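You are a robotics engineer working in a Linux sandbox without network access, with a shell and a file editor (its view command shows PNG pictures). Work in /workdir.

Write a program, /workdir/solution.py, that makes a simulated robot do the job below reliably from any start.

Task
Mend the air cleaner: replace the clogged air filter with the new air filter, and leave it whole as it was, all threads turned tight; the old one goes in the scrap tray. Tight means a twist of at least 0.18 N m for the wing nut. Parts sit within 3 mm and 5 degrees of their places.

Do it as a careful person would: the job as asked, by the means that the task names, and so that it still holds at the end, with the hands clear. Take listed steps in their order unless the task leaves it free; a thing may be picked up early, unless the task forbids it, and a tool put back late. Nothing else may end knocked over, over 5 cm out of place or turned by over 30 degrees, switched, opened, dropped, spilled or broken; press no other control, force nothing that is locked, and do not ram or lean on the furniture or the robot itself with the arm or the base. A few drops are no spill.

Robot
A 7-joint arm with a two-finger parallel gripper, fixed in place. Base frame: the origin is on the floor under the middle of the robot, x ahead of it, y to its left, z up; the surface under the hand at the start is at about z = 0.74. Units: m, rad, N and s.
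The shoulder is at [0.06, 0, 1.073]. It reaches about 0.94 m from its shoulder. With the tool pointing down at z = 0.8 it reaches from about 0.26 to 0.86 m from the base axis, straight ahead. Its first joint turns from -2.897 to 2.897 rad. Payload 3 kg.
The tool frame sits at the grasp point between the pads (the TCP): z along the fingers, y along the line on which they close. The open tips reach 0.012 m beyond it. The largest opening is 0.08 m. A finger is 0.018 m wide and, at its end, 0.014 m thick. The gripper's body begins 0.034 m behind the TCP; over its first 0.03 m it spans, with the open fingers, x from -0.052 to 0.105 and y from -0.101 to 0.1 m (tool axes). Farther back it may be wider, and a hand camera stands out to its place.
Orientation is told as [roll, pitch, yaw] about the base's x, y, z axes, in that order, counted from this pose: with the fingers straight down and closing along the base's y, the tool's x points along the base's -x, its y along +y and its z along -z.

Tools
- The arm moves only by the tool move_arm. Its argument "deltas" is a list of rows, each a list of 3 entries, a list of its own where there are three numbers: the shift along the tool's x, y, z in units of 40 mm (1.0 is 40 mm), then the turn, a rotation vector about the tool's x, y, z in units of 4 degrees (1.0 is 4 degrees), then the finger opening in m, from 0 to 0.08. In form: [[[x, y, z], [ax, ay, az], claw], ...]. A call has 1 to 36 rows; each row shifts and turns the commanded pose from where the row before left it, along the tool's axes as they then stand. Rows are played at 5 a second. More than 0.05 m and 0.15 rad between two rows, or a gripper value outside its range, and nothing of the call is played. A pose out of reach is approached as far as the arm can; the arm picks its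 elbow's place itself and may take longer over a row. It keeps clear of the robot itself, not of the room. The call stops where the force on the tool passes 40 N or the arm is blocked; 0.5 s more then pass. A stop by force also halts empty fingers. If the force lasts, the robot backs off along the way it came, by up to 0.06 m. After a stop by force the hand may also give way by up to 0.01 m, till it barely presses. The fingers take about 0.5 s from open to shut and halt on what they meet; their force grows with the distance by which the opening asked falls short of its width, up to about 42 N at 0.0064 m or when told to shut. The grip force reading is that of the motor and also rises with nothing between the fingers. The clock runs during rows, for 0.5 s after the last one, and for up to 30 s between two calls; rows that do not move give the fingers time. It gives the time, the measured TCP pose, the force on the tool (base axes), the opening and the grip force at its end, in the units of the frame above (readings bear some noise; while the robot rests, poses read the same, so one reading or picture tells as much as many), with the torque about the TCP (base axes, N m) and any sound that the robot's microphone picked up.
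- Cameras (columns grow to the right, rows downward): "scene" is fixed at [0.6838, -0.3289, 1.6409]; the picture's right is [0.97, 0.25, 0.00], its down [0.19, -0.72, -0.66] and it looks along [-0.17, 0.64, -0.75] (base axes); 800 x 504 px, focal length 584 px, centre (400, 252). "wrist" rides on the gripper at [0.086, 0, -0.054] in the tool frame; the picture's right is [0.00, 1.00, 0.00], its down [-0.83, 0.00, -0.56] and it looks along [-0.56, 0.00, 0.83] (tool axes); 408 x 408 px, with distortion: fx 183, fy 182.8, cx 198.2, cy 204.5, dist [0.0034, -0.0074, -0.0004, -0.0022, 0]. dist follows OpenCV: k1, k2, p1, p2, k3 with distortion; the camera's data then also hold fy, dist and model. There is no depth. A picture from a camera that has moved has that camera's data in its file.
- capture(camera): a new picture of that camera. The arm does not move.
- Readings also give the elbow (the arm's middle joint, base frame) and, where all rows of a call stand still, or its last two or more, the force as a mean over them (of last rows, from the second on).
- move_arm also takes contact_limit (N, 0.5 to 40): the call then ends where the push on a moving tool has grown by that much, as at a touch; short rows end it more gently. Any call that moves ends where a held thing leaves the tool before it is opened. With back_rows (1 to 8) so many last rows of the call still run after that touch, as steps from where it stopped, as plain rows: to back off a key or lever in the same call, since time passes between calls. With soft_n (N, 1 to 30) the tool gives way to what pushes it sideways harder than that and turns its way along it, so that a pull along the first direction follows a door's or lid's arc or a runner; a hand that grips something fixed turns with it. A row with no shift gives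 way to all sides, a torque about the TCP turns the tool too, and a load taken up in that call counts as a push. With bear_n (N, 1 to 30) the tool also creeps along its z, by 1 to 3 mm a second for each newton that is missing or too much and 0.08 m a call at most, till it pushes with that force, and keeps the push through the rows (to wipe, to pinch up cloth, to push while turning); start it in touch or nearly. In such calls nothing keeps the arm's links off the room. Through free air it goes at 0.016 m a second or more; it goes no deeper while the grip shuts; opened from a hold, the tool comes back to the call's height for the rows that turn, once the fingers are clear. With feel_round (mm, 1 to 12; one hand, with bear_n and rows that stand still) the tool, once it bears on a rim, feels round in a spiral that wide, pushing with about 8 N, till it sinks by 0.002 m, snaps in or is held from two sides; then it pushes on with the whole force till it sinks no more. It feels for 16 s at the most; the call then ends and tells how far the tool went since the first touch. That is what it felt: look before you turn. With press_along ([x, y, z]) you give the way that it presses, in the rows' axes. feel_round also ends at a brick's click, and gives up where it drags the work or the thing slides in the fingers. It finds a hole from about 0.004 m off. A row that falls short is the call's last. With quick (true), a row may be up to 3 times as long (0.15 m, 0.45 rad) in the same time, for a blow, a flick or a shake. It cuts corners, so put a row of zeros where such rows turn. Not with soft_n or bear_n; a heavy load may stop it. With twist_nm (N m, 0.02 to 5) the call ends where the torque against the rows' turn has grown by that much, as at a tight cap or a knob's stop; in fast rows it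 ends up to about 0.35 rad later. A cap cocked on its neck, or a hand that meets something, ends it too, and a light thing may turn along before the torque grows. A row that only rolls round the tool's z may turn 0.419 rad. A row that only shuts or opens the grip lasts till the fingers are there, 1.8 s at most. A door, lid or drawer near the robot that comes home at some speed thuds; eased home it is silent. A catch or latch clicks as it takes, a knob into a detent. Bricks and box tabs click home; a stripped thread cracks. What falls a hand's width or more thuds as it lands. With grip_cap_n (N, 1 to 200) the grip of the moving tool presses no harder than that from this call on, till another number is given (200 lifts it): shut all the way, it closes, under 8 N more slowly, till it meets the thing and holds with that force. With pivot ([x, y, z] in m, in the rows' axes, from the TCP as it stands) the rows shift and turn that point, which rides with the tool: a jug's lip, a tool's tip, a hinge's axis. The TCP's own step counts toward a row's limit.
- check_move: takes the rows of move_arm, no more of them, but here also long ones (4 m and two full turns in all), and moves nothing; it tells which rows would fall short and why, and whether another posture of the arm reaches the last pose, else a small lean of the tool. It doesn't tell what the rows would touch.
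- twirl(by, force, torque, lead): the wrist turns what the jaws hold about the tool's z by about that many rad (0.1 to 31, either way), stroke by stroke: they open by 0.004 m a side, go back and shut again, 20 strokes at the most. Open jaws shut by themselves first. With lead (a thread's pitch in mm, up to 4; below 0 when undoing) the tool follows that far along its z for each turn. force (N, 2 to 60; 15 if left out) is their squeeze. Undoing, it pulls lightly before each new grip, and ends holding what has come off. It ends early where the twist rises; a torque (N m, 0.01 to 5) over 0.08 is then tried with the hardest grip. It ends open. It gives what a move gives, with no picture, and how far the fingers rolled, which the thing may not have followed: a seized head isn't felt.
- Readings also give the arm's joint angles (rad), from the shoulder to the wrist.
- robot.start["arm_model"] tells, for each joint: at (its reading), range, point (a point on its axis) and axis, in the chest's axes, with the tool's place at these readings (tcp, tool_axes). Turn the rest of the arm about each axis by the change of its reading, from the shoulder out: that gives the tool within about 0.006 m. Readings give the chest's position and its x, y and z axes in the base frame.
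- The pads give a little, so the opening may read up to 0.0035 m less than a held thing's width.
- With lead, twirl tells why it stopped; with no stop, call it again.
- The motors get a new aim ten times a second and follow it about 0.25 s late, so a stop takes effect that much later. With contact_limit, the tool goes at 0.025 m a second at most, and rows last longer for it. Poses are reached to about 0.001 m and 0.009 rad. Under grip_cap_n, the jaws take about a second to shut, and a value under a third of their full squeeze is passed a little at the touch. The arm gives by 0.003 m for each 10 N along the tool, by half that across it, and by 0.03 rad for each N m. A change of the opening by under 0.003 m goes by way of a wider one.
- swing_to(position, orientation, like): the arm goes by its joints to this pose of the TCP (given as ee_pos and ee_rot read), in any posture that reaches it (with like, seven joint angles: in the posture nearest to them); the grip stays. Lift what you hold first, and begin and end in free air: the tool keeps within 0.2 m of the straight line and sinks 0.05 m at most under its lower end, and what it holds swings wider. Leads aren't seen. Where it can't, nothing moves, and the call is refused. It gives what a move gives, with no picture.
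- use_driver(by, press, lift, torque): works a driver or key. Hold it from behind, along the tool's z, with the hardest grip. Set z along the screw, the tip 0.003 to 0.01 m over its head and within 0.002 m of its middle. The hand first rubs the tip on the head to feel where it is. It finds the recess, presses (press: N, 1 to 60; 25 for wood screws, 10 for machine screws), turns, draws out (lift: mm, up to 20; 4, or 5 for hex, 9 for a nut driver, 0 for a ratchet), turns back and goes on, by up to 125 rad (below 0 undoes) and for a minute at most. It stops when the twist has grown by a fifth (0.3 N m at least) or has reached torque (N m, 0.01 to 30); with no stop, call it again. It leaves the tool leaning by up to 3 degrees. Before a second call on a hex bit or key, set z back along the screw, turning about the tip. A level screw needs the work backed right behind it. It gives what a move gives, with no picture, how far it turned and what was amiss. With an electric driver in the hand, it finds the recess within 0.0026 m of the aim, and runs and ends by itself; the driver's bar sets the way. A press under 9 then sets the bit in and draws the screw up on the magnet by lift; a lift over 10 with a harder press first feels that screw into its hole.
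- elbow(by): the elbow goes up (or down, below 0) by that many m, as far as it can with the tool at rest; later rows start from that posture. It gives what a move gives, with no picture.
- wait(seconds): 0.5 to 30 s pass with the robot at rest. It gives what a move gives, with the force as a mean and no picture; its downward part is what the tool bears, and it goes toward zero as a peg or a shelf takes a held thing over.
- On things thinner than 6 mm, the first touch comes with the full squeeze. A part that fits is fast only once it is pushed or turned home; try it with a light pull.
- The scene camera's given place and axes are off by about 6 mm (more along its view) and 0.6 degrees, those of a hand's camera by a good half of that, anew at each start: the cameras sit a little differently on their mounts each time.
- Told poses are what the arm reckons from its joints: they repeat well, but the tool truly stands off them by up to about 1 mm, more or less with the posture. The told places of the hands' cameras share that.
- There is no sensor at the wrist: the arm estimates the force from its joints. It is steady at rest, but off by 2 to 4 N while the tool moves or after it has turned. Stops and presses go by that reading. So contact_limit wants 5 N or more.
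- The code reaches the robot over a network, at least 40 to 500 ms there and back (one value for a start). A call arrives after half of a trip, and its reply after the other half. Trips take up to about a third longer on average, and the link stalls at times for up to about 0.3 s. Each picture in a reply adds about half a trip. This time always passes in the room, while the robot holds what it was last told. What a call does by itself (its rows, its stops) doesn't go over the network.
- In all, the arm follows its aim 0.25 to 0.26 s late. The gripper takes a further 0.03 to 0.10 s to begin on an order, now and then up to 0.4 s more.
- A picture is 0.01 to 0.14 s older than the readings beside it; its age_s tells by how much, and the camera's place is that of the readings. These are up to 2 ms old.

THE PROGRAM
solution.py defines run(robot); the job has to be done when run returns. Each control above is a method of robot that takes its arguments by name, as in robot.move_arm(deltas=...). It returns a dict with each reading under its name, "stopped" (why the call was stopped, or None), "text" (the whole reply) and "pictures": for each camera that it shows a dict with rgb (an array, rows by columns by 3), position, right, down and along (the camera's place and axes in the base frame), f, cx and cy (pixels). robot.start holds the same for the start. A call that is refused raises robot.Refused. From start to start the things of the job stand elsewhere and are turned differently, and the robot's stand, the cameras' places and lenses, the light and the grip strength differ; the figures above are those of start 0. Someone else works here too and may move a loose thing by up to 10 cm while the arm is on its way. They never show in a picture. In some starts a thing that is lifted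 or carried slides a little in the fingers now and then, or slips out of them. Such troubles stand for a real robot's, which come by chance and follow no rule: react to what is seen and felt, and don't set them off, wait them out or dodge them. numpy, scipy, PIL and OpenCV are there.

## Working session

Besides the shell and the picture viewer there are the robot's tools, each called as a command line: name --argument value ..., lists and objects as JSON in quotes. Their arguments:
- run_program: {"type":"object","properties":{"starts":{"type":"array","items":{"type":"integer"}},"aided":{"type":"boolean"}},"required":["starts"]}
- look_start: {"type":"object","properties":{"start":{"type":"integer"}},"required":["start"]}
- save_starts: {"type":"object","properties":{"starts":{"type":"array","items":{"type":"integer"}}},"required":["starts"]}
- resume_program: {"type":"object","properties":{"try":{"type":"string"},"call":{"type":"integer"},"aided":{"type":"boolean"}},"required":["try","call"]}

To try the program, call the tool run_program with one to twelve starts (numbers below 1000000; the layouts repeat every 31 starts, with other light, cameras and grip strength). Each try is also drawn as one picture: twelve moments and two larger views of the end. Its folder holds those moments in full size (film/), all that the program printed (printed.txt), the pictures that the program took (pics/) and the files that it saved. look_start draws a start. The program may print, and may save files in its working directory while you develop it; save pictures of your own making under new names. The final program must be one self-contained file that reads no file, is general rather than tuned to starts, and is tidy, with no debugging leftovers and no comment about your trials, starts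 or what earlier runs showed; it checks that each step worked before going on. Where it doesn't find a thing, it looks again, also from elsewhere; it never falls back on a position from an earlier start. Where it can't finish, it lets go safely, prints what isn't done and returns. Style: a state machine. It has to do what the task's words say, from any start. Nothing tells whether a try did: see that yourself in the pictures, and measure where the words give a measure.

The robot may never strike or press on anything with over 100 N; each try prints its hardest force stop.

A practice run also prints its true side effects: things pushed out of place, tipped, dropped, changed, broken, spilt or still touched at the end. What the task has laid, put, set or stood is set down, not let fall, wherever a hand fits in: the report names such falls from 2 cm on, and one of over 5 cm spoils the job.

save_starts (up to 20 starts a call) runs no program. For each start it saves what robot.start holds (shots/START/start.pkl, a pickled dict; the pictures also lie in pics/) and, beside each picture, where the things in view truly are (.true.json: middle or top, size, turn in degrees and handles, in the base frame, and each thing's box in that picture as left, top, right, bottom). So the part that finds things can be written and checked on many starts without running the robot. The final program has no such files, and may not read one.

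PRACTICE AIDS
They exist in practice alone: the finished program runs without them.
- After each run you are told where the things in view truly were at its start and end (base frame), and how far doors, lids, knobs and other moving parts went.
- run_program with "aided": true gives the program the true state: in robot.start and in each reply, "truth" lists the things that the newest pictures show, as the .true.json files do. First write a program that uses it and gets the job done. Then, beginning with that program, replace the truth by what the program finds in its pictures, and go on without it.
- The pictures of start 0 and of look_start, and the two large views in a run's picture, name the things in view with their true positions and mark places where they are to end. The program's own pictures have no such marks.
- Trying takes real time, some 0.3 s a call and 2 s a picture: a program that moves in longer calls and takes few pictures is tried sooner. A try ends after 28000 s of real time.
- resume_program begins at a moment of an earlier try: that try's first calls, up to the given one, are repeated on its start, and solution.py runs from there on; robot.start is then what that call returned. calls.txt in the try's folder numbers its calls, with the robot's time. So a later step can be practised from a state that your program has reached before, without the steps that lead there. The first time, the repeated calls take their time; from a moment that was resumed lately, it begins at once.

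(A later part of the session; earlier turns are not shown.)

```bash
cd /workdir; cat src/p1.py src/p2.py
```

```text
"""Replaces the filter of a small engine's air cleaner.

A state machine takes off the wing nut and the cover, puts the clogged filter in the scrap tray, fits the new
filter and the cover, and runs the nut down tight. Each state first looks where its part is, so it can be entered
again after a slip or after somebody has moved a thing. Poses are 4 x 4 matrices in the base frame (m, rad).
"""
from contextlib import suppress
from copy import copy
from dataclasses import dataclass
from enum import Enum
from itertools import product

import cv2
import numpy as np
from numpy.linalg import inv, norm
from scipy.optimize import least_squares
from scipy.spatial.transform import Rotation


class Trouble(Exception):
    """A step has not worked."""


# ---------------------------------------------------------------------------------------------------- geometry

DOWN = np.diag([-1.0, 1.0, -1.0])


def pose(position=(0, 0, 0), rotation=np.eye(3)):
    T = np.eye(4)
    T[:3, :3], T[:3, 3] = rotation, position
    return T


def turn(x=0.0, y=0.0, z=0.0):
    return cv2.Rodrigues(np.array([x, y, z], float))[0]


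def moved(T, x=0.0, y=0.0, z=0.0):
    return pose((x, y, z)) @ T


def apply(T, points):
    return np.asarray(points) @ T[:3, :3].T + T[:3, 3]


def wrap(angle, period=2 * np.pi):
    return (angle + period / 2) % period - period / 2


def bearing(vector):
    return np.arctan2(vector[1], vector[0])


def heading(yaw):
    return np.array([np.cos(yaw), np.sin(yaw), 0.0])


def apart(A, B):
    """Level distance between two poses."""
    return norm(A[:2, 3] - B[:2, 3])


def tilt(T):
    return np.arccos(np.clip(T[2, 2], -1, 1))


def lathe(*rings, sides=48):
    """Points on rings, given as (radius, height), about the z axis."""
    a = np.linspace(0, 2 * np.pi, sides, endpoint=False)
    return np.vstack([np.c_[r * np.cos(a), r * np.sin(a), np.full(sides, h)] for r, h in rings])


def grid(*axes):
    return np.stack(np.meshgrid(*axes, indexing="ij"), -1).reshape(-1, len(axes)).astype(float)


def span(low, high, step):
    return np.linspace(low, high, int(np.ceil((high - low) / step - 1e-6)) + 1)


def border(x, y, z, step):
    """Points round a level rectangle."""
    return np.vstack([grid(span(*x, step), y, [z]), grid(x, span(*y, step)[1:-1], [z])])


# ------------------------------------------------------------------------------------------------ things' shapes

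WIDE_OPEN, FINGER_PLAY = 0.08, 0.016
BENCH = 0.74
SEAT = BENCH + 0.075
STUD_TIP = SEAT + 0.086
THREAD_PITCH = 0.001
THREAD_START = STUD_TIP - 0.003   # the nut's foot when it rests on the first turn of the thread


@dataclass(frozen=True)
class Grip:
    """A way to hold a part, with the fingers closing across its bore."""
    width: float
    height: float        # of the TCP over the part's foot
    squeeze: float
    spins: tuple = tuple(np.arange(24) * np.pi / 12)   # of the hand about the bore

    @property
    def opening(self):
        return min(self.width + FINGER_PLAY, WIDE_OPEN)


@dataclass(frozen=True, eq=False)
class Part:
    """A part that goes on the stud. Its frame is in the middle of its foot, with z along its bore."""
    name: str
    colour: str
    pieces: tuple        # convex pieces, each as its corners
    radius: float
    height: float
    seat: float          # height of its foot when fitted
    grips: tuple         # the usual one first, then those for a part that has fallen over
    reversible: bool = False

    @property
    def grip(self):
        return self.grips[0]

    @property
    def corners(self):
        return np.vstack(self.pieces)

    @property
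    def solids(self):
        return [((0, 0), (0, 0), (min(piece[:, 2]), max(piece[:, 2])), max(abs(piece[:, 0]))) for piece in self.pieces]

    def middle(self, T):
        return apply(T, (0, 0, self.height / 2))

    def about(self, middle, rotation):
        """Its pose with its middle at a point."""
        return pose(middle, rotation) @ pose((0, 0, -self.height / 2))

    def resting(self, point, rotation):
        """Its pose on a level surface, with its middle over a point of that surface."""
        T = self.about(point, rotation)
        return moved(T, z=point[2] - apply(T, self.corners)[:, 2].min())


WING = np.array([(x, y, z) for x, z in ((0.006, 0.001), (0.012, 0.004), (0.019, 0.012), (0.019, 0.021),
                                        (0.013, 0.021), (0.006, 0.011)) for y in (-0.0017, 0.0017)])
NUT_SHAPE = (lathe((0.0068, 0), (0.0068, 0.0105), sides=16), WING, WING * [-1, 1, 1])
NUT_TOP = (lathe((0.0068, 0.0105), sides=16), *(WING[i:i + 4] * [side, 1, 1] for i in (6, 8) for side in (-1, 1)))
COVER_SHAPE = (lathe((0.038, 0), (0.038, 0.056), (0.034, 0.06)), lathe((0.023, 0.056), (0.023, 0.075), (0.021, 0.077)))
COVER_ABOVE_BASE = tuple(np.maximum(piece, [-1, -1, 0.011]) for piece in COVER_SHAPE)
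FILTER_SHAPE = (lathe((0.028, 0), (0.028, 0.052)),)

NUT = Part("wing nut", "steel", NUT_SHAPE, 0.019, 0.021, SEAT + 0.077,
           (Grip(0.0125, 0.015, 200, (0, np.pi)), Grip(0.0375, 0.016, 20, (-np.pi / 2, np.pi / 2))))
COVER = Part("cover", "red", COVER_SHAPE, 0.038, 0.077, SEAT, (Grip(0.0455, 0.074, 30), Grip(0.074, 0.004, 30)))
OLD_FILTER = Part("clogged filter", "brown", FILTER_SHAPE, 0.028, 0.052, SEAT, (Grip(0.0555, 0.0535, 20),), True)
NEW_FILTER = Part("new filter", "orange", FILTER_SHAPE, 0.028, 0.052, SEAT, OLD_FILTER.grips, True)


def coloured_pieces(part, T):
    """What shows a part's colour: the nut's flanks mirror what it stands on, and the base hides the cover's foot."""
    if part is NUT and tilt(T) < 0.7:
        return NUT_TOP
    if part is COVER and abs(T[2, 3] - SEAT) < 0.005:
        return COVER_ABOVE_BASE
    return part.pieces


# Solids are (x range, y range, z range, radius by which the plan is widened).
# The engine's frame is on the bench under the stud, with y towards the block and x towards the fan.
ENGINE_SOLIDS = (
    ((0, 0), (0, 0), (0.08, 0.161), 0.004),                # stud
    ((0, 0), (0, 0), (0.069, 0.081), 0.0425),              # base of the air cleaner
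    ((0, 0), (0, 0.07), (0.01, 0.07), 0.02),               # elbow and carburettor
    ((0.02, 0.05), (0.06, 0.087), (0.03, 0.11), 0.003),    # fuel hose
    ((-0.1, 0.16), (0.075, 0.2), (0, 0.006), 0),           # foot plate
    ((-0.037, 0.086), (0.087, 0.187), (0, 0.156), 0),      # block and tank
    ((0.042, 0.042), (0.137, 0.137), (0.15, 0.168), 0.019),  # fuel cap
    ((-0.092, -0.037), (0.097, 0.177), (0.03, 0.1), 0),    # fins
    ((-0.105, -0.09), (0.11, 0.164), (0.04, 0.092), 0),    # cylinder head
    ((0.07, 0.118), (0.083, 0.191), (0, 0.114), 0),        # fan housing
    ((0.085, 0.143), (0.088, 0.102), (0.092, 0.116), 0),   # starter handle
)
TRAY_X, TRAY_Y, TRAY_RIM, TRAY_FLOOR = 0.075, 0.065, 0.032, 0.004
TRAY_SOLIDS = tuple(wall for s in (-1, 1) for wall in (
    ((s * TRAY_X, s * TRAY_X), (-TRAY_Y, TRAY_Y), (0, TRAY_RIM), 0.002),
    ((-TRAY_X, TRAY_X), (s * TRAY_Y, s * TRAY_Y), (0, TRAY_RIM), 0.002)))
# The leaflet's frame is in the middle of its front foot; it leans back along y.
LEAFLET_X, LEAFLET_TOP, LEAFLET_LEAN = 0.21, 0.265, 0.5
LEAFLET_SOLIDS = tuple(((-LEAFLET_X, LEAFLET_X), (LEAFLET_LEAN * z, 0.19), (z, z + 0.045), 0)
                       for z in np.arange(0, LEAFLET_TOP, 0.045))


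def leaflet_face(xs, zs):
    points = grid(xs, [0], zs)
    points[:, 1] = LEAFLET_LEAN * points[:, 2]
    return points


# A pattern lists (points, colour, weight): the points should show that colour, or not show it if the weight is below 0.
ENGINE_PATTERN = (
    (border((-0.028, 0.078), (0.095, 0.18), 0.155, 0.02), "pale", 1),
    (grid([0.088, 0.096], [0.09, 0.1], [0.05, 0.07]), "red", 0.5),
    *((border((-0.1 + d, 0.16 - d), (0.075 + d, 0.2 - d), 0.006, 0.015), "blue", -np.sign(d))
      for d in (-0.008, -0.003, 0.003, 0.008)))
TRAY_PATTERN = (
    (grid([-0.04, 0, 0.04], [-0.035, 0, 0.035], [TRAY_RIM]), "blue", -0.5),
    *((border((d - TRAY_X, TRAY_X - d), (d - TRAY_Y, TRAY_Y - d), TRAY_RIM, 0.025), "blue", -np.sign(d))
      for d in (-0.012, -0.003, 0.003, 0.012)))
LEAFLET_PATTERN = (
    (leaflet_face(span(-0.2, 0.2, 0.04), [0.006, 0.02]), "blue", -1),
    (leaflet_face([-0.202, 0.202], [0.01, 0.03, 0.05]), "blue", -0.5),
    (leaflet_face([-0.22, 0.22], [0, 0.01, 0.02]), "blue", 0.5),
    (grid(span(-0.2, 0.2, 0.04), [-0.02, -0.006], [0]), "blue", 1),
    (leaflet_face(span(-0.17, 0.17, 0.07), span(0.04, 0.23, 0.05)), "print", 1))


# ------------------------------------------------------------------------------------------------------ vision

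def blur(image, sigma):
    return cv2.GaussianBlur(image, (0, 0), sigma)


def background(image):
    """A map of values from -1 to 1, without its small things."""
    return cv2.medianBlur(np.clip(128 * image + 128, 0, 255).astype(np.uint8), 61) / np.float32(128) - 1


def sample(image, px):
    """Bilinear lookup at pixel positions of any shape; 0 outside the picture."""
    rows = np.asarray(px, np.float32).reshape(-1, px.shape[-2], 2) if px.size else ()
    values = [cv2.remap(image, rows[i:i + 30000], None, cv2.INTER_LINEAR) for i in range(0, len(rows), 30000)]
    return np.concatenate(values or [[]]).reshape(px.shape[:-1] + image.shape[2:])


def fingers(opening):
    """The two fingers as convex pieces in the tool frame."""
    tip = grid([-0.01, 0.01], [0, 0.015], [-0.01, 0.012])
    root = np.vstack([tip[tip[:, 2] < 0], grid([-0.012, 0.012], [0.002, 0.031], [-0.036])])
    return [(piece + [0, opening / 2, 0]) * [1, side, 1] for piece in (tip, root) for side in (-1, 1)]


class View:
    """An undistorted picture with its camera's pose and its colour maps (1 yes, -1 no, 0 can't tell)."""

    def __init__(self, picture, mount=np.eye(4), tool=None, opening=0.0):
        f, cx, cy = picture["f"], picture["cx"], picture["cy"]
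        rgb = np.asarray(picture["rgb"], np.float32)
        if "dist" in picture:
            lens, ideal = (np.array([[f, 0, cx], [0, fy, cy], [0, 0, 1]]) for fy in (picture.get("fy", f), f))
            lookup = cv2.initUndistortRectifyMap(lens, np.asarray(picture["dist"], float), None, ideal,
                                                 rgb.shape[1::-1], cv2.CV_32FC1)
            rgb = cv2.remap(rgb, *lookup, cv2.INTER_LINEAR, borderMode=cv2.BORDER_REPLICATE)
        axes = Rotation.from_matrix(np.c_[picture["right"], picture["down"], picture["along"]]).as_matrix()
        self.f, self.centre = f, np.array([cx, cy]) - 0.5
        self.told = pose(picture["position"], axes)
        self.pose = self.told @ mount
        self.visible = np.ones(rgb.shape[:2], np.float32)
        if tool is None:
            pixels = rgb[::4, ::4].reshape(-1, 3) + 1
            order = np.argsort(pixels[:, 2] / pixels[:, 0])
            white = np.median(pixels[order[len(order) // 7:len(order) // 3]], 0)
        else:
            palm = grid([-0.02, 0.021], [-0.1, 0.1], [-0.06, -0.036])
            self.visible -= self.silhouette([apply(tool, piece) for piece in fingers(opening) + [palm]], margin=3)
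            white = np.median(rgb[-8:].reshape(-1, 3), 0) + 1
        self.rgb = rgb * (white.mean() / white)
        self.colours, self.contrasts = self.colour_maps()

    def colour_maps(self):
        """Per colour, the map that tells it and the map in which its edges are placed."""
        r, g, b = cv2.split(blur(self.rgb, 0.7))
        warm, yellow = np.log((r + 8) / (g + 8)), np.log((g + 8) / (b + 8))
        blue = -warm - yellow
        light = np.log((r + g + b) / 3 + 8)
        bench = blue > 0.15
        light -= np.median(light[bench] if bench.any() else light)
        red = np.minimum(warm - 0.42, 0.42 * warm - yellow) / 0.12
        orange = np.minimum.reduce([yellow - 0.33, yellow - 0.42 * warm, warm + 0.05]) / 0.1
        gleam = np.maximum(light - background(light), 0)
        stands_out = np.maximum((background(blue) - blue + 0.2 * gleam - 0.09) / 0.08, background(red))
        scores = {
            "red": red,
            "orange": orange,
            "steel": np.minimum.reduce([stands_out, -red, -orange]),
            "brown": np.minimum(-blue - 0.12 * light - 0.28, 0.4 - np.maximum(warm, yellow)) / 0.08,
            "blue": (blue - 0.11) / 0.08,
            "pale": np.minimum(light + 0.1, 0.25 - abs(blue + 0.12)) / 0.1,
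            "print": (blur(abs(blur(light, 1) - blur(light, 3)), 6) - 0.03) / 0.02,
        }
        contrasts = {"red": r - 1.5 * g - 2 * np.maximum(g - b - 10, 0), "orange": 0.3 * r + g - 1.5 * b,
                     "brown": 20 * np.clip(scores["brown"], -3, 3), "steel": -3 * abs(r - b)}
        return {name: np.clip(score, -1, 1) for name, score in scores.items()}, contrasts

    def project(self, points):
        q = (np.asarray(points) - self.pose[:3, 3]) @ self.pose[:3, :3]
        return self.f * q[..., :2] / np.maximum(q[..., 2:], 0.01) + self.centre

    def at_height(self, px, z):
        """The point at height z that a pixel shows."""
        eye, ray = self.pose[:3, 3], self.pose[:3, :3] @ np.append((px - self.centre) / self.f, 1)
        return eye + ray * (z - eye[2]) / min(ray[2], -0.01)

    def scale(self, point):
        """Pixels to the metre at a point."""
        return self.f / max((point - self.pose[:3, 3]) @ self.pose[:3, 2], 0.01)

    def shows(self, colour, points):
        return sample(self.colours[colour] * self.visible, self.project(points))

    def silhouette(self, pieces, margin=0):
        mask = np.zeros(self.visible.shape, np.uint8)
        for piece in pieces:
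            if ((piece - self.pose[:3, 3]) @ self.pose[:3, 2]).max() > 0.01:
                cv2.fillConvexPoly(mask, cv2.convexHull(self.project(piece).round().astype(np.int32)), 1)
        return cv2.dilate(mask, np.ones((2 * margin + 1, 2 * margin + 1), np.uint8))

    def without(self, pieces, margin=2):
        """This view, blind where it shows the given convex pieces."""
        view = copy(self)
        view.visible = self.visible * (1 - self.silhouette(pieces, margin))
        return view

    def blobs(self, colour):
        """Middle and area of each patch of a colour."""
        mask = (blur(self.colours[colour], 1) * self.visible > 0).astype(np.uint8)
        _, _, stats, middles = cv2.connectedComponentsWithStats(mask)
        return zip(middles[1:], stats[1:, cv2.CC_STAT_AREA])

    def outline(self, part, T):
        """The visible outline of a part: points in its frame, their pixels and the outward normals there."""
        hulls = []
        for piece in coloured_pieces(part, T):
            px = self.project(apply(T, piece))
            order = cv2.convexHull(px.astype(np.float32), returnPoints=False)[:, 0]
            sides = np.roll(px[order], -1, 0) - px[order]
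            lengths = norm(sides, axis=1) + 1e-9
            hulls.append((piece[order], px[order], sides[:, ::-1] * [1, -1] / lengths[:, None], lengths))
        found = []
        for k, (corners, _, normals, lengths) in enumerate(hulls):
            ends = np.cumsum(lengths)
            along = np.linspace(0, ends[-1], int(np.clip(ends[-1] / 2, 12, 200)), endpoint=False)
            i = np.searchsorted(ends, along, side="right")
            left = ((ends[i] - along) / lengths[i])[:, None]
            points = corners[i] * left + np.roll(corners, -1, 0)[i] * (1 - left)
            px = self.project(apply(T, points))
            keep = sample(self.visible, px) > 0.99
            for _, other, other_normals, _ in hulls[:k] + hulls[k + 1:]:
                keep &= (px @ other_normals.T - (other * other_normals).sum(1)).max(1) > 0.5
            found.append((points[keep], px[keep], normals[i][keep]))
        return [np.vstack(column) for column in zip(*found)]

    def edges(self, part, T, reach):
        """The outline, with each pixel moved to the strongest edge within reach."""
        points, px, normals = self.outline(part, T)
        steps = np.arange(-reach - 1, reach + 1.01, 0.25)
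        lines = px[:, None] + steps[:, None] * normals[:, None]
        values = sample(self.contrasts[part.colour], lines)
        fall = (values[:, :-8] - values[:, 8:]) * (sample(self.visible, lines)[:, 8:] > 0.99)
        best = fall.argmax(1)
        keep = (fall.max(1) > 12) & (best > 0) & (best < fall.shape[1] - 1)
        return points[keep], (px + steps[4:-4][best][:, None] * normals)[keep], normals[keep]

    def support(self, part, T):
        """The share of a part's outline that has its colour inside and another outside."""
        _, px, normals = self.outline(part, T)
        scale = self.scale(T[:3, 3])
        inside, outside = px - normals * (0.8 + 0.05 * part.radius * scale), px + normals * (1.6 + 0.002 * scale)
        good = (sample(self.colours[part.colour], inside) > 0) & (sample(self.colours[part.colour], outside) < 0)
        return good.sum() / max(len(good), min(2 * part.radius * scale, 100), 10)


def fit(views, part, place, spread, reaches=(8, 4, 2)):
    """Fits a part's outline to the edges. place(x) is its pose; x is expected within about spread of 0."""
    spread = np.asarray(spread, float)
    x = np.zeros(len(spread))

    def misfit(x, matches):
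        T = place(x * spread)
        return np.concatenate([x] + [((view.project(apply(T, points)) - px) * normals).sum(1)
                                     for view, (points, px, normals) in zip(views, matches)])

    for reach in reaches:
        T = place(x * spread)
        matches = [view.edges(part, T, reach) for view in views]
        x = least_squares(misfit, x, loss="soft_l1", f_scale=0.5, ftol=1e-4, max_nfev=30, args=(matches,)).x
    return place(x * spread)


# How far a guess may be shifted along the base's axes and turned about them.
RESTING = 0.02, 0.02, 0, 0, 0, 0.3
SPINNING = 0.0003, 0.0003, 0, 0, 0, 0.3
THREADED = 0.001, 0.001, 0.01, 0, 0, 0
FREE = 0.02, 0.02, 0.02, 0.3, 0.3, 0.3


def refine(views, part, guess, freedom):
    """Shifts and turns a guess until it fits the pictures. Returns the pose and its support."""
    middle = part.middle(guess)
    reach = max(3, 0.14 * part.grip_width * views[0].scale(middle) + 2)
    T = fit(views, part, lambda x: part.about(middle + x[:3], turn(*x[3:]) @ guess[:3, :3]), freedom,
            (1.4 * reach, 0.7 * reach, 2))
    return T, np.mean([view.support(part, T) for view in views])


def recognise(views, part, guesses, freedom, tries):
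    """Refines the guesses that cover the part's colour best. Returns the best pose and its support."""
    def covered(T):
        points = apply(T, np.vstack([0.8 * piece + 0.2 * piece.mean(0) for piece in coloured_pieces(part, T)]))
        return np.mean([view.shows(part.colour, points) for view in views])

    found = [refine(views, part, T, freedom) for T in sorted(guesses, key=covered)[-tries:] if covered(T) > -0.5]
    return max(found, key=lambda fitted: fitted[1], default=(None, 0.0))


def match(views, pattern, places):
    """How well (-1 to 1) the views show a pattern at each of the places (x, y, z, yaw)."""
    cos, sin = np.cos(places[:, 3:]), np.sin(places[:, 3:])
    total = 0
    for points, colour, weight in pattern:
        x, y, z = points.T
        world = np.stack([cos * x - sin * y, sin * x + cos * y, 0 * cos + z], -1) + places[:, None, :3]
        total += weight * sum(view.shows(colour, world).mean(1) for view in views)
    return total / len(views) / sum(abs(weight) for _, _, weight in pattern)


def search(views, pattern, middle, reach, yaws, step=0.02):
    """The pose within reach of a point at which a pattern matches best, from coarse to fine, and its score."""
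    shifts = span(-reach, reach, step)
    places = grid(shifts, shifts, [0], yaws) + [*middle, 0]
    cell = np.array([step * (reach > 0), step * (reach > 0), 0, yaws[1] - yaws[0]])
    around = np.unique(grid(*[(-1, 0, 1)] * 4) * cell, axis=0)
    for shrink, kept in ((2, 30), (3, 10), (5, 5), (8, 3), (16, 1)):
        best = places[np.argsort(-match(views, pattern, places))[:kept]]
        places = (best[:, None] + around / shrink).reshape(-1, 4)
    scores = match(views, pattern, places)
    best = places[scores.argmax()]
    return pose(best[:3], turn(z=best[3])), scores.max()


def find_closed_cleaner(view):
    """The best guess at the fitted cover's pose in one picture, and its support."""
    best = None, 0.0
    for px, area in view.blobs(COVER.colour):
        middle = view.at_height(px, SEAT + COVER.height / 2)
        if norm(middle[:2]) < 0.95 and 0.3 < area / (2 * COVER.radius * view.scale(middle)) ** 2 < 3:
            best = max(best, refine([view], COVER, pose((*middle[:2], SEAT)), RESTING), key=lambda found: found[1])
    return best


def calibrate(views, guess):
    """Fits the hand camera's mounting error and the cover's place to views of the fitted cover."""
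    def place(x):
        for view in views:
            view.pose = view.told @ pose(x[:3], turn(*x[3:6]))
        return moved(guess, x[6], x[7])

    T = fit(views, COVER, place, [0.0015] * 3 + [0.003] * 3 + [0.02] * 2, (14, 10, 5, 2.5, 2))
    return inv(views[0].told) @ views[0].pose, T
```

```bash
cd /workdir; cat src/p3.py
```

```text
# --------------------------------------------------------------------------------------------------------- arm

SHOULDER = np.array([0.06, 0, 1.073])
STRETCH = 0.23, 0.712                    # the wrist's distance from the shoulder stays in this range
WRIST_MIDDLE, WRIST_PLAY = 0.785, 2.45   # the tool's yaw, counted from its bearing, stays in this range
STRIDE, SWING, SPIN = 0.035, 0.14, 0.4   # the longest row: shift, turn, and turn about the tool's z alone
TOUCH = 5.5


def hand_pose(position, yaw, pitch=0.0, roll=0.0):
    return pose(position, Rotation.from_euler("xyz", (roll, pitch, yaw)).as_matrix() @ DOWN)


def hand_angles(T):
    """Yaw, pitch and roll of a tool pose, the yaw on the branch that the wrist can reach."""
    roll, pitch, yaw = Rotation.from_matrix(T[:3, :3] @ DOWN).as_euler("xyz")
    middle = bearing(T[:3, 3] - SHOULDER) + WRIST_MIDDLE
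    return np.array([middle + wrap(yaw - middle), pitch, roll])


def overstretch(T):
    """By how much a tool pose is too far from the shoulder, or too near if below 0."""
    x, y, z = apply(inv(T), SHOULDER)
    stretch = np.hypot(np.hypot(x, y) - 0.088, z + 0.207)
    return stretch - np.clip(stretch, *STRETCH)


def within_reach(T):
    return moved(T, *-1.1 * overstretch(T) * heading(bearing(T[:3, 3] - SHOULDER)))


def between(A, B, share):
    return hand_pose(A[:3, 3] * (1 - share) + B[:3, 3] * share, *hand_angles(A) * (1 - share) + hand_angles(B) * share)


def route(corners, stride=STRIDE, swing=SWING):
    """Evenly spaced tool poses along straight lines through the corners, without the first."""
    poses = []
    for A, B in zip(corners, corners[1:]):
        count = 1 + int(max(norm(B[:3, 3] - A[:3, 3]) / stride, abs(hand_angles(B) - hand_angles(A)).sum() / swing))
        poses += [between(A, B, (i + 1) / count) for i in range(count)]
    return poses


def hand_points(opening):
    """Points on the fingers, palm, camera and wrist, in the tool frame."""
    finger = np.vstack([grid([-0.01, 0, 0.01], span(0, back, 0.008), [z])
                        for z, back in ((0.012, 0.014), (0, 0.014), (-0.01, 0.015), (-0.02, 0.021), (-0.03, 0.028))])
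    finger[:, 1] += opening / 2
    palm = [border((-x, x), (-0.102, 0.102), z, 0.008) for z, x in ((-0.034, 0.021), (-0.06, 0.029), (-0.09, 0.033))]
    return np.vstack([finger, finger * [1, -1, 1], *palm,
                      grid([-0.01, 0, 0.01], span(-0.1, 0.1, 0.01), [-0.034]),
                      grid(span(0.03, 0.105, 0.01), span(-0.02, 0.02, 0.01), [-0.034, -0.075]),
                      grid([-0.052, -0.04], span(-0.025, 0.025, 0.01), [-0.045, -0.075, -0.1]),
                      lathe((0.05, -0.11), (0.09, -0.14), (0.14, -0.17), (0.14, -0.24), sides=24)])


def off_floor(T, floor):
    """A tool pose, raised as far as the fingertips need to clear a floor."""
    tips = apply(T, grid([-0.01, 0.01], [-0.03, 0.03], [0.012]))
    return moved(T, z=max(floor + 0.0012 - tips[:, 2].min(), 0))


class Arm:
    """Moves the tool to absolute poses and keeps the newest readings."""

    def __init__(self, robot):
        self.robot = robot
        self.reading = robot.start
        self.aim = self.tool
        self.opening = WIDE_OPEN

    @property
    def tool(self):
        return hand_pose(self.reading["ee_pos"], *self.reading["ee_rot"][::-1])

    @property
    def yaw(self):
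        return hand_angles(self.aim)[0]

    @property
    def width(self):
        return self.reading["gripper_width"]

    @property
    def twist(self):
        return self.reading["moment"][2]

    def rows(self, poses):
        steps = [inv(A) @ B for A, B in zip([self.aim] + poses, poses)]
        return [[(step[:3, 3] / 0.04).tolist(), (Rotation.from_matrix(step[:3, :3]).as_rotvec(degrees=True) / 4).tolist(),
                 float(self.opening)] for step in steps]

    def play(self, poses, **options):
        """Runs the tool through the poses. Returns why it stopped early, or None."""
        for first in range(0, len(poses), 36):
            batch = poses[first:first + 36]
            self.reading = self.robot.move_arm(deltas=self.rows(batch), **options)
            stopped = self.reading["stopped"]
            # Rows count from the commanded pose, which isn't told: it lies between our aim and the measured pose.
            astray = stopped or "bear_n" in options or norm(batch[-1][:3, 3] - self.tool[:3, 3]) > 0.005
            self.aim = between(batch[-1], self.tool, 1 if astray else 0.5)
            if stopped:
                return stopped
        return None

    def can_reach(self, T):
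        """Whether a pose is in reach; about one that leans far the robot is asked."""
        if overstretch(T) or abs(hand_angles(T)[0] - bearing(T[:3, 3] - SHOULDER) - WRIST_MIDDLE) > WRIST_PLAY:
            return False
        return T[2, 2] < -0.9 or "short" not in self.robot.check_move(deltas=self.rows(route([self.aim, T], 1, 1)))["text"]

    def go(self, *corners, stride=STRIDE, swing=SWING):
        stopped = self.play(route([self.aim, *corners], stride, swing))
        if stopped:
            raise Trouble(f"the arm stopped: {stopped}")
        error = inv(corners[-1]) @ self.tool
        if norm(error[:3, 3]) > 0.008 or np.trace(error) < 3.99:
            raise Trouble("the arm fell short of its goal")

    def settle(self, goal, within=0.0005):
        for _ in range(3):
            if apart(self.tool, goal) < within and abs(self.tool[2, 3] - goal[2, 3]) < 0.0012:
                break
            self.go(goal)

    def touch(self, goal, stride=0.004, force=TOUCH):
        """Feels its way towards a pose. Returns whether something was met on the way."""
        return bool(self.play(route([self.aim, goal], stride), contact_limit=force))

    def grip(self, opening, **options):
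        self.opening = opening
        self.play([self.aim], **options)

    def rest(self):
        self.reading = self.robot.wait(seconds=0.5)


# -------------------------------------------------------------------------------------------------------- room

class Room:
    """Where the things on the bench were last seen."""

    def __init__(self):
        self.engine = self.tray = self.leaflet = None
        self.parts = {}

    def solids(self, without=()):
        things = {"engine": (self.engine, ENGINE_SOLIDS), "tray": (self.tray, TRAY_SOLIDS),
                  "leaflet": (self.leaflet, LEAFLET_SOLIDS)}
        things |= {part: (T, part.solids) for part, T in self.parts.items()}
        return [(T, solids) for name, (T, solids) in things.items() if T is not None and name not in without]

    def pieces(self, without=()):
        return [apply(T, (grid(x, y, z)[:, None] + lathe((r, 0), sides=16)).reshape(-1, 3))
                for T, solids in self.solids(without) for x, y, z, r in solids]

    def distance(self, points, without=()):
        """From each point to the nearest thing; below 0 inside it."""
        def outside(a, b):
            return np.hypot(np.maximum(a, 0), np.maximum(b, 0)) + np.minimum(np.maximum(a, b), 0)

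        nearest = np.ones(np.shape(points)[:-1])
        for T, solids in self.solids(without):
            local = apply(inv(T), points)
            for *ranges, radius in solids:
                x, y, z = np.moveaxis(abs(local - np.mean(ranges, 1)) - np.ptp(ranges, axis=1) / 2, -1, 0)
                nearest = np.minimum(nearest, outside(outside(x, y) - radius, z))
        return nearest

    def stud(self, z):
        return np.array([*self.engine[:2, 3], z])

    def on_stud(self, T):
        return apart(T, self.engine) < 0.007 and T[2, 3] > SEAT - 0.01 and tilt(T) < 0.3

    def seated(self, T):
        return self.on_stud(T) and T[2, 3] < SEAT + 0.003

    def in_tray(self, point, margin=0.0):
        return self.tray is not None and all(abs(apply(inv(self.tray), point)[:2]) + margin < (TRAY_X, TRAY_Y))

    def floor(self, point):
        return BENCH + TRAY_FLOOR * self.in_tray(point)

    def free_spots(self, view):
        """Bare places on the bench, those near the stud and far from other things first."""
        spots = apply(self.engine, grid(span(-0.34, 0.34, 0.02), span(-0.26, 0.06, 0.02), [0]))
        bare = view.shows("blue", spots[:, None] + lathe((0.012, 0), (0.028, 0), (0.044, 0), sides=16)).min(1) > 0
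        inland = view.shows("blue", spots[:, None] + lathe((0.07, 0), (0.1, 0), sides=16)).clip(0, 0.5).mean(1)
        elbow_room = np.minimum(self.distance(spots + (0, 0, 0.03)), 0.11)
        way = np.linspace(spots, (spots + self.stud(BENCH)) / 2, 5) + (0, 0, 0.02)
        cost = norm(spots - self.stud(BENCH), axis=1) - 3 * elbow_room - 0.5 * inland
        cost -= np.minimum(self.distance(way).min(0), 0.05)
        usable = bare & (elbow_room > 0.055) & (abs(norm((spots - SHOULDER)[:, :2], axis=1) - 0.53) < 0.2)
        return spots[usable][np.argsort(cost[usable])]

    def find_tray(self, view, near=None):
        middle, reach = (self.stud(BENCH), 0.5) if near is None else (near[:3, 3], 0.14)
        tray, score = search([view.without(self.pieces(["tray"]))], TRAY_PATTERN, middle, reach, span(0, 2.9, 0.27))
        if score > 0.4:
            self.tray = tray
        return score > 0.4

    def find_fitted(self, part, view):
        """A part's pose if a close view shows it on the stud."""
        if part is NUT:
            height = self.parts[NUT][2, 3] if NUT in self.parts and self.on_stud(self.parts[NUT]) else THREAD_START
            guesses = [pose(self.stud(height), turn(z=yaw)) for yaw in span(0, 3, 0.13)]
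            T, support = recognise([view], part, guesses, SPINNING, 3)
            return pose(self.stud(height), T[:3, :3]) if support > 0.4 else None
        guesses = [pose(self.stud(z)) for z in span(SEAT, STUD_TIP - 0.01, 0.02)]
        T, support = recognise([view], part, guesses, THREADED, len(guesses))
        return T if support > 0.55 and self.on_stud(T) else None

    def sightings(self, part, view):
        """Poses on the bench or in the tray in which a view may show a part, with their support, the best first."""
        view = view.without(self.pieces([part] if part is NUT else [part, "tray"]))
        found = []
        for px, area in view.blobs(part.colour):
            point = view.at_height(px, BENCH + part.height / 2)
            if norm(point[:2]) > 0.97 or not 0.08 < area / (2 * part.radius * view.scale(point)) ** 2 < 3:
                continue
            if part is NUT and view.shows("blue", point + lathe((0.028, 0))).mean() < 0.2:
                continue
            point[2] = self.floor(point)
            upright = [part.resting(point, turn(z=yaw)) for yaw in (span(0, 3, 0.15) if part is NUT else [0])]
            lying = [part.resting(point, turn(z=yaw) @ turn(x=np.pi / 2)) for yaw in span(0, 5.9, 0.4)]
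            T, support = recognise([view], part, upright, RESTING, 2)
            if support < 0.9:
                other, rival = recognise([view], part, lying, RESTING, 6)
                T, support = (other, rival) if rival > support + 0.05 else (T, support)
            if support > 0.3:
                found.append((T, support))
        return sorted(found, key=lambda sighting: -sighting[1])

    def find_resting(self, part, view, least):
        """A part's pose if a view shows it on the bench or in the tray with at least that support."""
        return next((T for T, support in self.sightings(part, view) if support > least), None)

    def find_tumbled(self, part, views, near):
        """A part's pose, however it has come to rest near a point, from views from several sides."""
        points = grid(*(span(at - 0.06, at + 0.06, 0.004) for at in near[:2]), span(BENCH, near[2] + 0.04, 0.004))
        points = points[self.distance(points, [part]) > 0][:, None]
        density = sum(sample(blur((view.colours[part.colour] + 1) * view.visible, 0.5 * part.radius * view.scale(near)),
                             view.project(points)) for view in views)
        guesses = [part.about(points[density.argmax(), 0], rotation) for rotation in Rotation.random(1000, 0).as_matrix()]
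        T, support = recognise(views, part, guesses, FREE, 12)
        for guess, _ in self.sightings(part, views[0])[:1]:
            resting, rival = refine(views, part, guess, RESTING)
            T, support = (resting, rival) if rival > support - 0.04 else (T, support)
        return T if support > 0.45 else None
```

```bash
cd /workdir; cat src/p4.py
```

```text
# ---------------------------------------------------------------------------------------------------- handling

OVERVIEW = BENCH + 0.36
OVERVIEW_STANDS = ((0, -0.07), (-0.22, -0.05), (0.2, -0.07), (-0.1, 0.12), (0.1, 0.1))   # in the engine's frame
AMPLE_GAP, LEAST_GAP = 0.012, 0.002


class Hand:
    """Looks for parts, takes them, carries them and sets them down."""

    def __init__(self, robot):
        self.robot = robot
        self.arm = Arm(robot)
        self.room = Room()
        self.mount = np.eye(4)      # correction of the hand camera's told pose
        self.facing = 0.0           # the tool's yaw at which the camera looks towards the engine
        self.chart = None           # the newest overview
        self.held = None
        self.grip = None
        self.hold = None            # the held part's pose in the tool frame

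    # Looking

    def look(self):
        picture = self.robot.capture(camera="wrist")["pictures"]["wrist"]
        return View(picture, self.mount, self.arm.tool, self.arm.width)

    def look_at_scene(self):
        return View(self.robot.capture(camera="scene")["pictures"]["scene"])

    def look_down_on(self, point, height, beyond=0.06, aside=0.0):
        """Takes a picture with the TCP at least so high above a point and so far beyond it, seen from the camera."""
        yaw = self.facing + aside
        goal = hand_pose(point + heading(yaw) * beyond + (0, 0, height), yaw)
        while self.gap([within_reach(goal)]) < 0.02 and goal[2, 3] < OVERVIEW:
            goal = moved(goal, z=0.02)
        self.travel(within_reach(goal))
        held = [apply(self.arm.tool @ self.hold, piece) for piece in self.held.pieces] if self.held else []
        return self.look().without(held, margin=14)

    def overviews(self):
        """Pictures of the bench from one place after another."""
        for x, y in OVERVIEW_STANDS:
            yield self.look_down_on(apply(self.room.engine, (x, y, 0)), OVERVIEW - BENCH, beyond=0)
        yield self.look_at_scene()

    def survey(self):
        """Brings the places of the tray and the loose parts up to date."""
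        self.chart = next(self.overviews())
        for part in (NEW_FILTER, COVER):
            if part not in self.room.parts or not self.room.on_stud(self.room.parts[part]):
                T = self.room.find_resting(part, self.chart, 0.5)
                if T is not None:
                    self.room.parts[part] = T
        self.room.find_tray(self.chart)

    def hints(self, part):
        """Points where a part may be: where it was last seen, where an overview seems to show it, on the stud."""
        if part in self.room.parts:
            yield part.middle(self.room.parts[part])
        for count, view in enumerate(self.overviews()):
            sightings = self.room.sightings(part, view)[:2]
            yield from (part.middle(T) for T, support in sightings if support > 0.5)
            if count == 0:
                yield self.room.stud(part.seat + part.height / 2)
            yield from (part.middle(T) for T, support in sightings if support <= 0.5)

    def examine(self, part, point):
        """A part's pose, or None, from a close look at a point, and from two more if it leaves doubt."""
        height = 0.05 if part is NUT else 0.13
        view = self.look_down_on(point, height)
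        T = self.room.find_fitted(part, view) if apart(pose(point), self.room.engine) < 0.06 else None
        if T is None:
            T = self.room.find_resting(part, view, 0.88)
        if T is None:
            views = [view] + [self.look_down_on(point, height, 0, aside) for aside in (-1, 1)]
            T = self.room.find_tumbled(part, views, point)
        return T

    def locate(self, part):
        for point in self.hints(part):
            T = self.examine(part, point)
            if T is not None and norm(part.middle(T) - point) > 0.04:
                T = self.examine(part, part.middle(T))
            if T is not None:
                self.room.parts[part] = T
                return T
        raise Trouble(f"the {part.name} can't be found")

    # Moving

    def gap(self, poses, opening=None, without=()):
        """The least distance to other things of the hand, and of what it holds, at these tool poses."""
        points = hand_points(max(self.arm.width, self.arm.opening) if opening is None else opening)
        if min(apply(T, points)[:, 2].min() for T in poses) < BENCH + 0.0005:
            return -1.0
        if self.held:
            points = np.vstack([points, apply(self.hold, self.held.corners)])
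        return self.room.distance(np.vstack([apply(T, points) for T in poses]), without).min()

    def choose(self, options, part):
        """Of (cost, tool pose, grip) options, the cheapest that the open hand can be lowered to with room to spare."""
        best, least = None, np.inf
        for cost, T, grip in sorted(options, key=lambda option: option[0]):
            if cost > least:
                break
            if self.gap([T], grip.opening, [part]) > LEAST_GAP:
                gap = self.gap([moved(T, z=z) for z in (0, 0.015, 0.03, 0.06)], grip.opening, [part])
                cost += 400 * max(AMPLE_GAP - gap, 0)
                if gap > LEAST_GAP and cost < least and self.arm.can_reach(T):
                    best, least = (T, grip), cost
        if best is None:
            raise Trouble(f"there is no room for the hand at the {part.name}")
        return best

    def awkwardness(self, T):
        yaw, pitch, roll = hand_angles(T)
        return 0.4 * abs(yaw - self.facing) + 3 * abs(pitch) + 8 * abs(roll)

    def travel(self, goal):
        """Goes to a pose: up, across at the lowest height that is clear, and down."""
        start = self.arm.aim
        for z in span(min(max(start[2, 3], goal[2, 3]), OVERVIEW), OVERVIEW, 0.02):
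            leg = [T if T[2, 3] >= z else within_reach(moved(T, z=z - T[2, 3])) for T in (start, goal)]
            if self.gap(route(leg, 0.02)) > AMPLE_GAP:
                break
        self.arm.go(*leg, goal)
        self.check_grip()

    def reach(self, goal):
        """Goes the last bit to a pose, ready to stop at a touch."""
        if self.arm.touch(goal) and self.arm.touch(goal) and norm((self.arm.tool - goal)[:3, 3]) > 0.002:
            raise Trouble("the hand has met something")
        self.arm.settle(goal, 0.001)

    # Taking

    def check_grip(self):
        if self.held and self.arm.width < 0.6 * self.grip.width:
            part, self.held = self.held, None
            raise Trouble(f"the {part.name} has slipped out")

    def check_hold(self):
        """Looks how the held part sits now, as it may have slid or swung between the pads. Returns whether it sits well."""
        if self.held is NUT:
            return True
        view, tool = self.look(), self.arm.tool
        T = fit([view], self.held, lambda x: tool @ pose((x[0], 0, x[1]), turn(y=x[2])) @ self.hold,
                (0.002, 0.002, 0.02), (16, 8, 4, 2))
        if view.support(self.held, T) < 0.4:
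            return False
        self.hold = inv(tool) @ T
        return True

    def close_on(self, part, grip):
        """Grips a part and notes how it sits in the hand: the pads centre it between them."""
        self.arm.grip(0.0, grip_cap_n=grip.squeeze)
        if abs(self.arm.width - grip.width) > 0.006:
            raise Trouble(f"the fingers have not closed on the {part.name}")
        hold = inv(self.arm.tool) @ self.room.parts[part]
        middle, axis = part.middle(hold) * (1, 0, 1), hold[:3, 2] * (1, 0, 1) / np.hypot(hold[0, 2], hold[2, 2])
        if part.reversible and axis @ middle > 0:
            axis = -axis
        self.grip, self.hold = grip, part.about(middle, np.c_[np.cross((0, 1, 0), axis), (0, 1, 0), axis])

    def lift(self, part, height):
        self.held = part
        del self.room.parts[part]
        self.arm.go(moved(self.arm.aim, z=height), stride=0.015)
        self.check_grip()

    def grasps(self, part):
        """Options to grip a loose part. The less the hand is aslant to the bore, the easier the part is to stand up."""
        T = self.room.parts[part]
        middle = part.middle(T)
        if part is not NUT:
            T = part.about(middle, turn(z=bearing(T[:3, 2]) if tilt(T) > 0.01 else self.facing) @ turn(y=tilt(T)))
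        if tilt(T) < 0.5:
            frames, grips, slants = [T], [part.grip], span(-0.5, 0.5, 0.25)
        else:
            frames = [T, part.about(middle, T[:3, :3] @ turn(y=np.pi))][:1 + part.reversible]
            grips, slants = part.grips, span(-np.pi, np.pi, 0.1)
        for frame, grip in product(frames, grips):
            for spin, slant, roll in product(grip.spins, slants, (0, -0.12, 0.12)):
                grasp = frame @ hand_pose((0, 0, grip.height), spin, slant, roll)
                if grasp[2, 2] > -0.55:
                    continue
                into_palm = max(-0.031 - apply(inv(grasp) @ frame, part.corners)[:, 2].min(), 0)
                if into_palm < 0.008:
                    grasp = off_floor(grasp @ pose((0, 0, -into_palm)), self.room.floor(middle))
                    yield self.awkwardness(grasp) + 2.5 * abs(slant) * tilt(T) + 2 * grips.index(grip), grasp, grip

    def take(self, part):
        """Picks a part up from where it was just seen."""
        T = self.room.parts[part]
        if self.room.on_stud(T):
            grasp, grip = hand_pose(apply(T, (0, 0, part.grip.height)), self.facing), part.grip
        else:
            grasp, grip = self.choose(self.grasps(part), part)
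        self.arm.opening = grip.opening
        above = 0.03 + part.radius * np.sin(tilt(T))
        self.travel(moved(grasp, z=above))
        loose = part.middle(T)[2] < SEAT
        if loose:
            now, support = refine([self.look()], part, T, RESTING)
            if support < 0.35 or norm(part.middle(now) - part.middle(T)) > 0.005:
                raise Trouble(f"the {part.name} is no longer where it was")
        self.arm.settle(moved(grasp, z=above), 0.001)
        self.reach(grasp)
        self.close_on(part, grip)
        outward = (part.middle(T) - self.room.stud(BENCH)) * (1, 1, 0)
        overhang = 0.052 + part.radius - norm(outward)
        if loose and overhang > 0:
            self.reach(moved(grasp, *outward / norm(outward) * overhang + (0, 0, 0.004)))
        self.lift(part, 0.02 if loose else max(STUD_TIP - T[2, 3], 0) + 0.015)

    # Setting down

    def placing(self, spot, yaw, lean=0.0):
        """The tool pose at about this yaw that has the held part standing on a spot."""
        return self.held.resting(spot, turn(z=yaw) @ turn(y=lean)) @ inv(self.hold)

    def placings(self, spots, costs):
        """Options to stand the held part on one of the spots, or nearly, or else to lay it there."""
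        for (spot, cost), k, lean in product(zip(spots, costs), range(16), (0, -0.3, 0.3, -np.pi / 2, np.pi / 2)):
            T = off_floor(self.placing(spot, self.facing + k * np.pi / 8, lean), spot[2])
            yield cost + 4 * abs(lean) + self.awkwardness(T), T, self.grip

    def lower(self, goal):
        """Lowers the held part till it bears. Returns how far above the goal that was."""
        for _ in range(2):
            self.arm.touch(moved(goal, z=-0.006), stride=0.003)
            if self.arm.tool[2, 3] - goal[2, 3] < 0.0015:
                break
        return self.arm.tool[2, 3] - goal[2, 3]

    def release(self):
        """Opens the fingers round a part that has been set down, and draws them off it."""
        part, self.held = self.held, None
        self.room.parts[part] = self.arm.tool @ self.hold
        self.arm.grip(self.grip.opening)
        self.arm.go(moved(self.arm.aim, z=0.04), stride=0.015)

    def set_down(self, goal, clear):
        """Sets the held part down at a tool pose, feeling its way from a clear height above it."""
        self.travel(moved(goal, z=clear))
        if self.lower(goal) > 0.015:
            raise Trouble(f"the {self.held.name} has met something on its way down")
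        self.release()

    def park(self):
        """Stands the held part on a bare place of the bench."""
        for _ in range(5):
            goal, _ = self.choose(self.placings(self.room.free_spots(self.chart), 0.1 * np.arange(12)), self.held)
            place = goal @ self.hold
            spot = np.append(self.held.middle(place)[:2], BENCH)
            view = self.look_down_on(spot, self.held.height + 0.11, 0.03)
            patch = spot + lathe((0.015, 0), (0.03, 0), (0.045, 0))
            if (view.shows("blue", patch) < -0.5).mean() < 0.03:
                self.check_hold()
                return self.set_down(place @ inv(self.hold), 0.025)
            self.chart = self.chart.without([patch])
        raise Trouble("there is no bare place on the bench")

    def put_in_tray(self):
        """Sets the held part down in the tray, looking for the tray once more on the way."""
        for _ in range(3):
            before = self.room.tray
            if not self.room.find_tray(self.look_down_on(before[:3, 3], 0.24, 0.08), before):
                raise Trouble("the tray is no longer where it was")
            if apart(before, self.room.tray) < 0.01:
                break
        inside = grid(span(-0.036, 0.036, 0.018), span(-0.026, 0.026, 0.013), [TRAY_FLOOR])
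        options = self.placings(apply(self.room.tray, inside), 20 * norm(inside[:, :2], axis=1))
        self.set_down(self.choose(options, self.held)[0], 0.045)

    def put_on_stud(self, foot_height, yaw):
        """Lowers the held part over the stud till its foot is at that height."""
        part, foot = self.held, self.room.stud(foot_height)
        rise = STUD_TIP - foot_height
        self.travel(moved(self.placing(foot, yaw), z=rise + 0.02))
        if not self.check_hold():
            raise Trouble(f"the {part.name} sits badly in the hand")
        goal = self.placing(foot, yaw)
        self.arm.settle(moved(goal, z=rise + 0.012))
        if self.lower(goal) > 0.002:
            self.check_grip()
            self.arm.play([self.arm.aim] * 2, bear_n=6, feel_round=4)
            goal = moved(self.arm.tool, z=goal[2, 3] - self.arm.tool[2, 3])
            if self.lower(goal) > 0.003:
                raise Trouble(f"the {part.name} doesn't go down the stud")
        self.check_grip()
```

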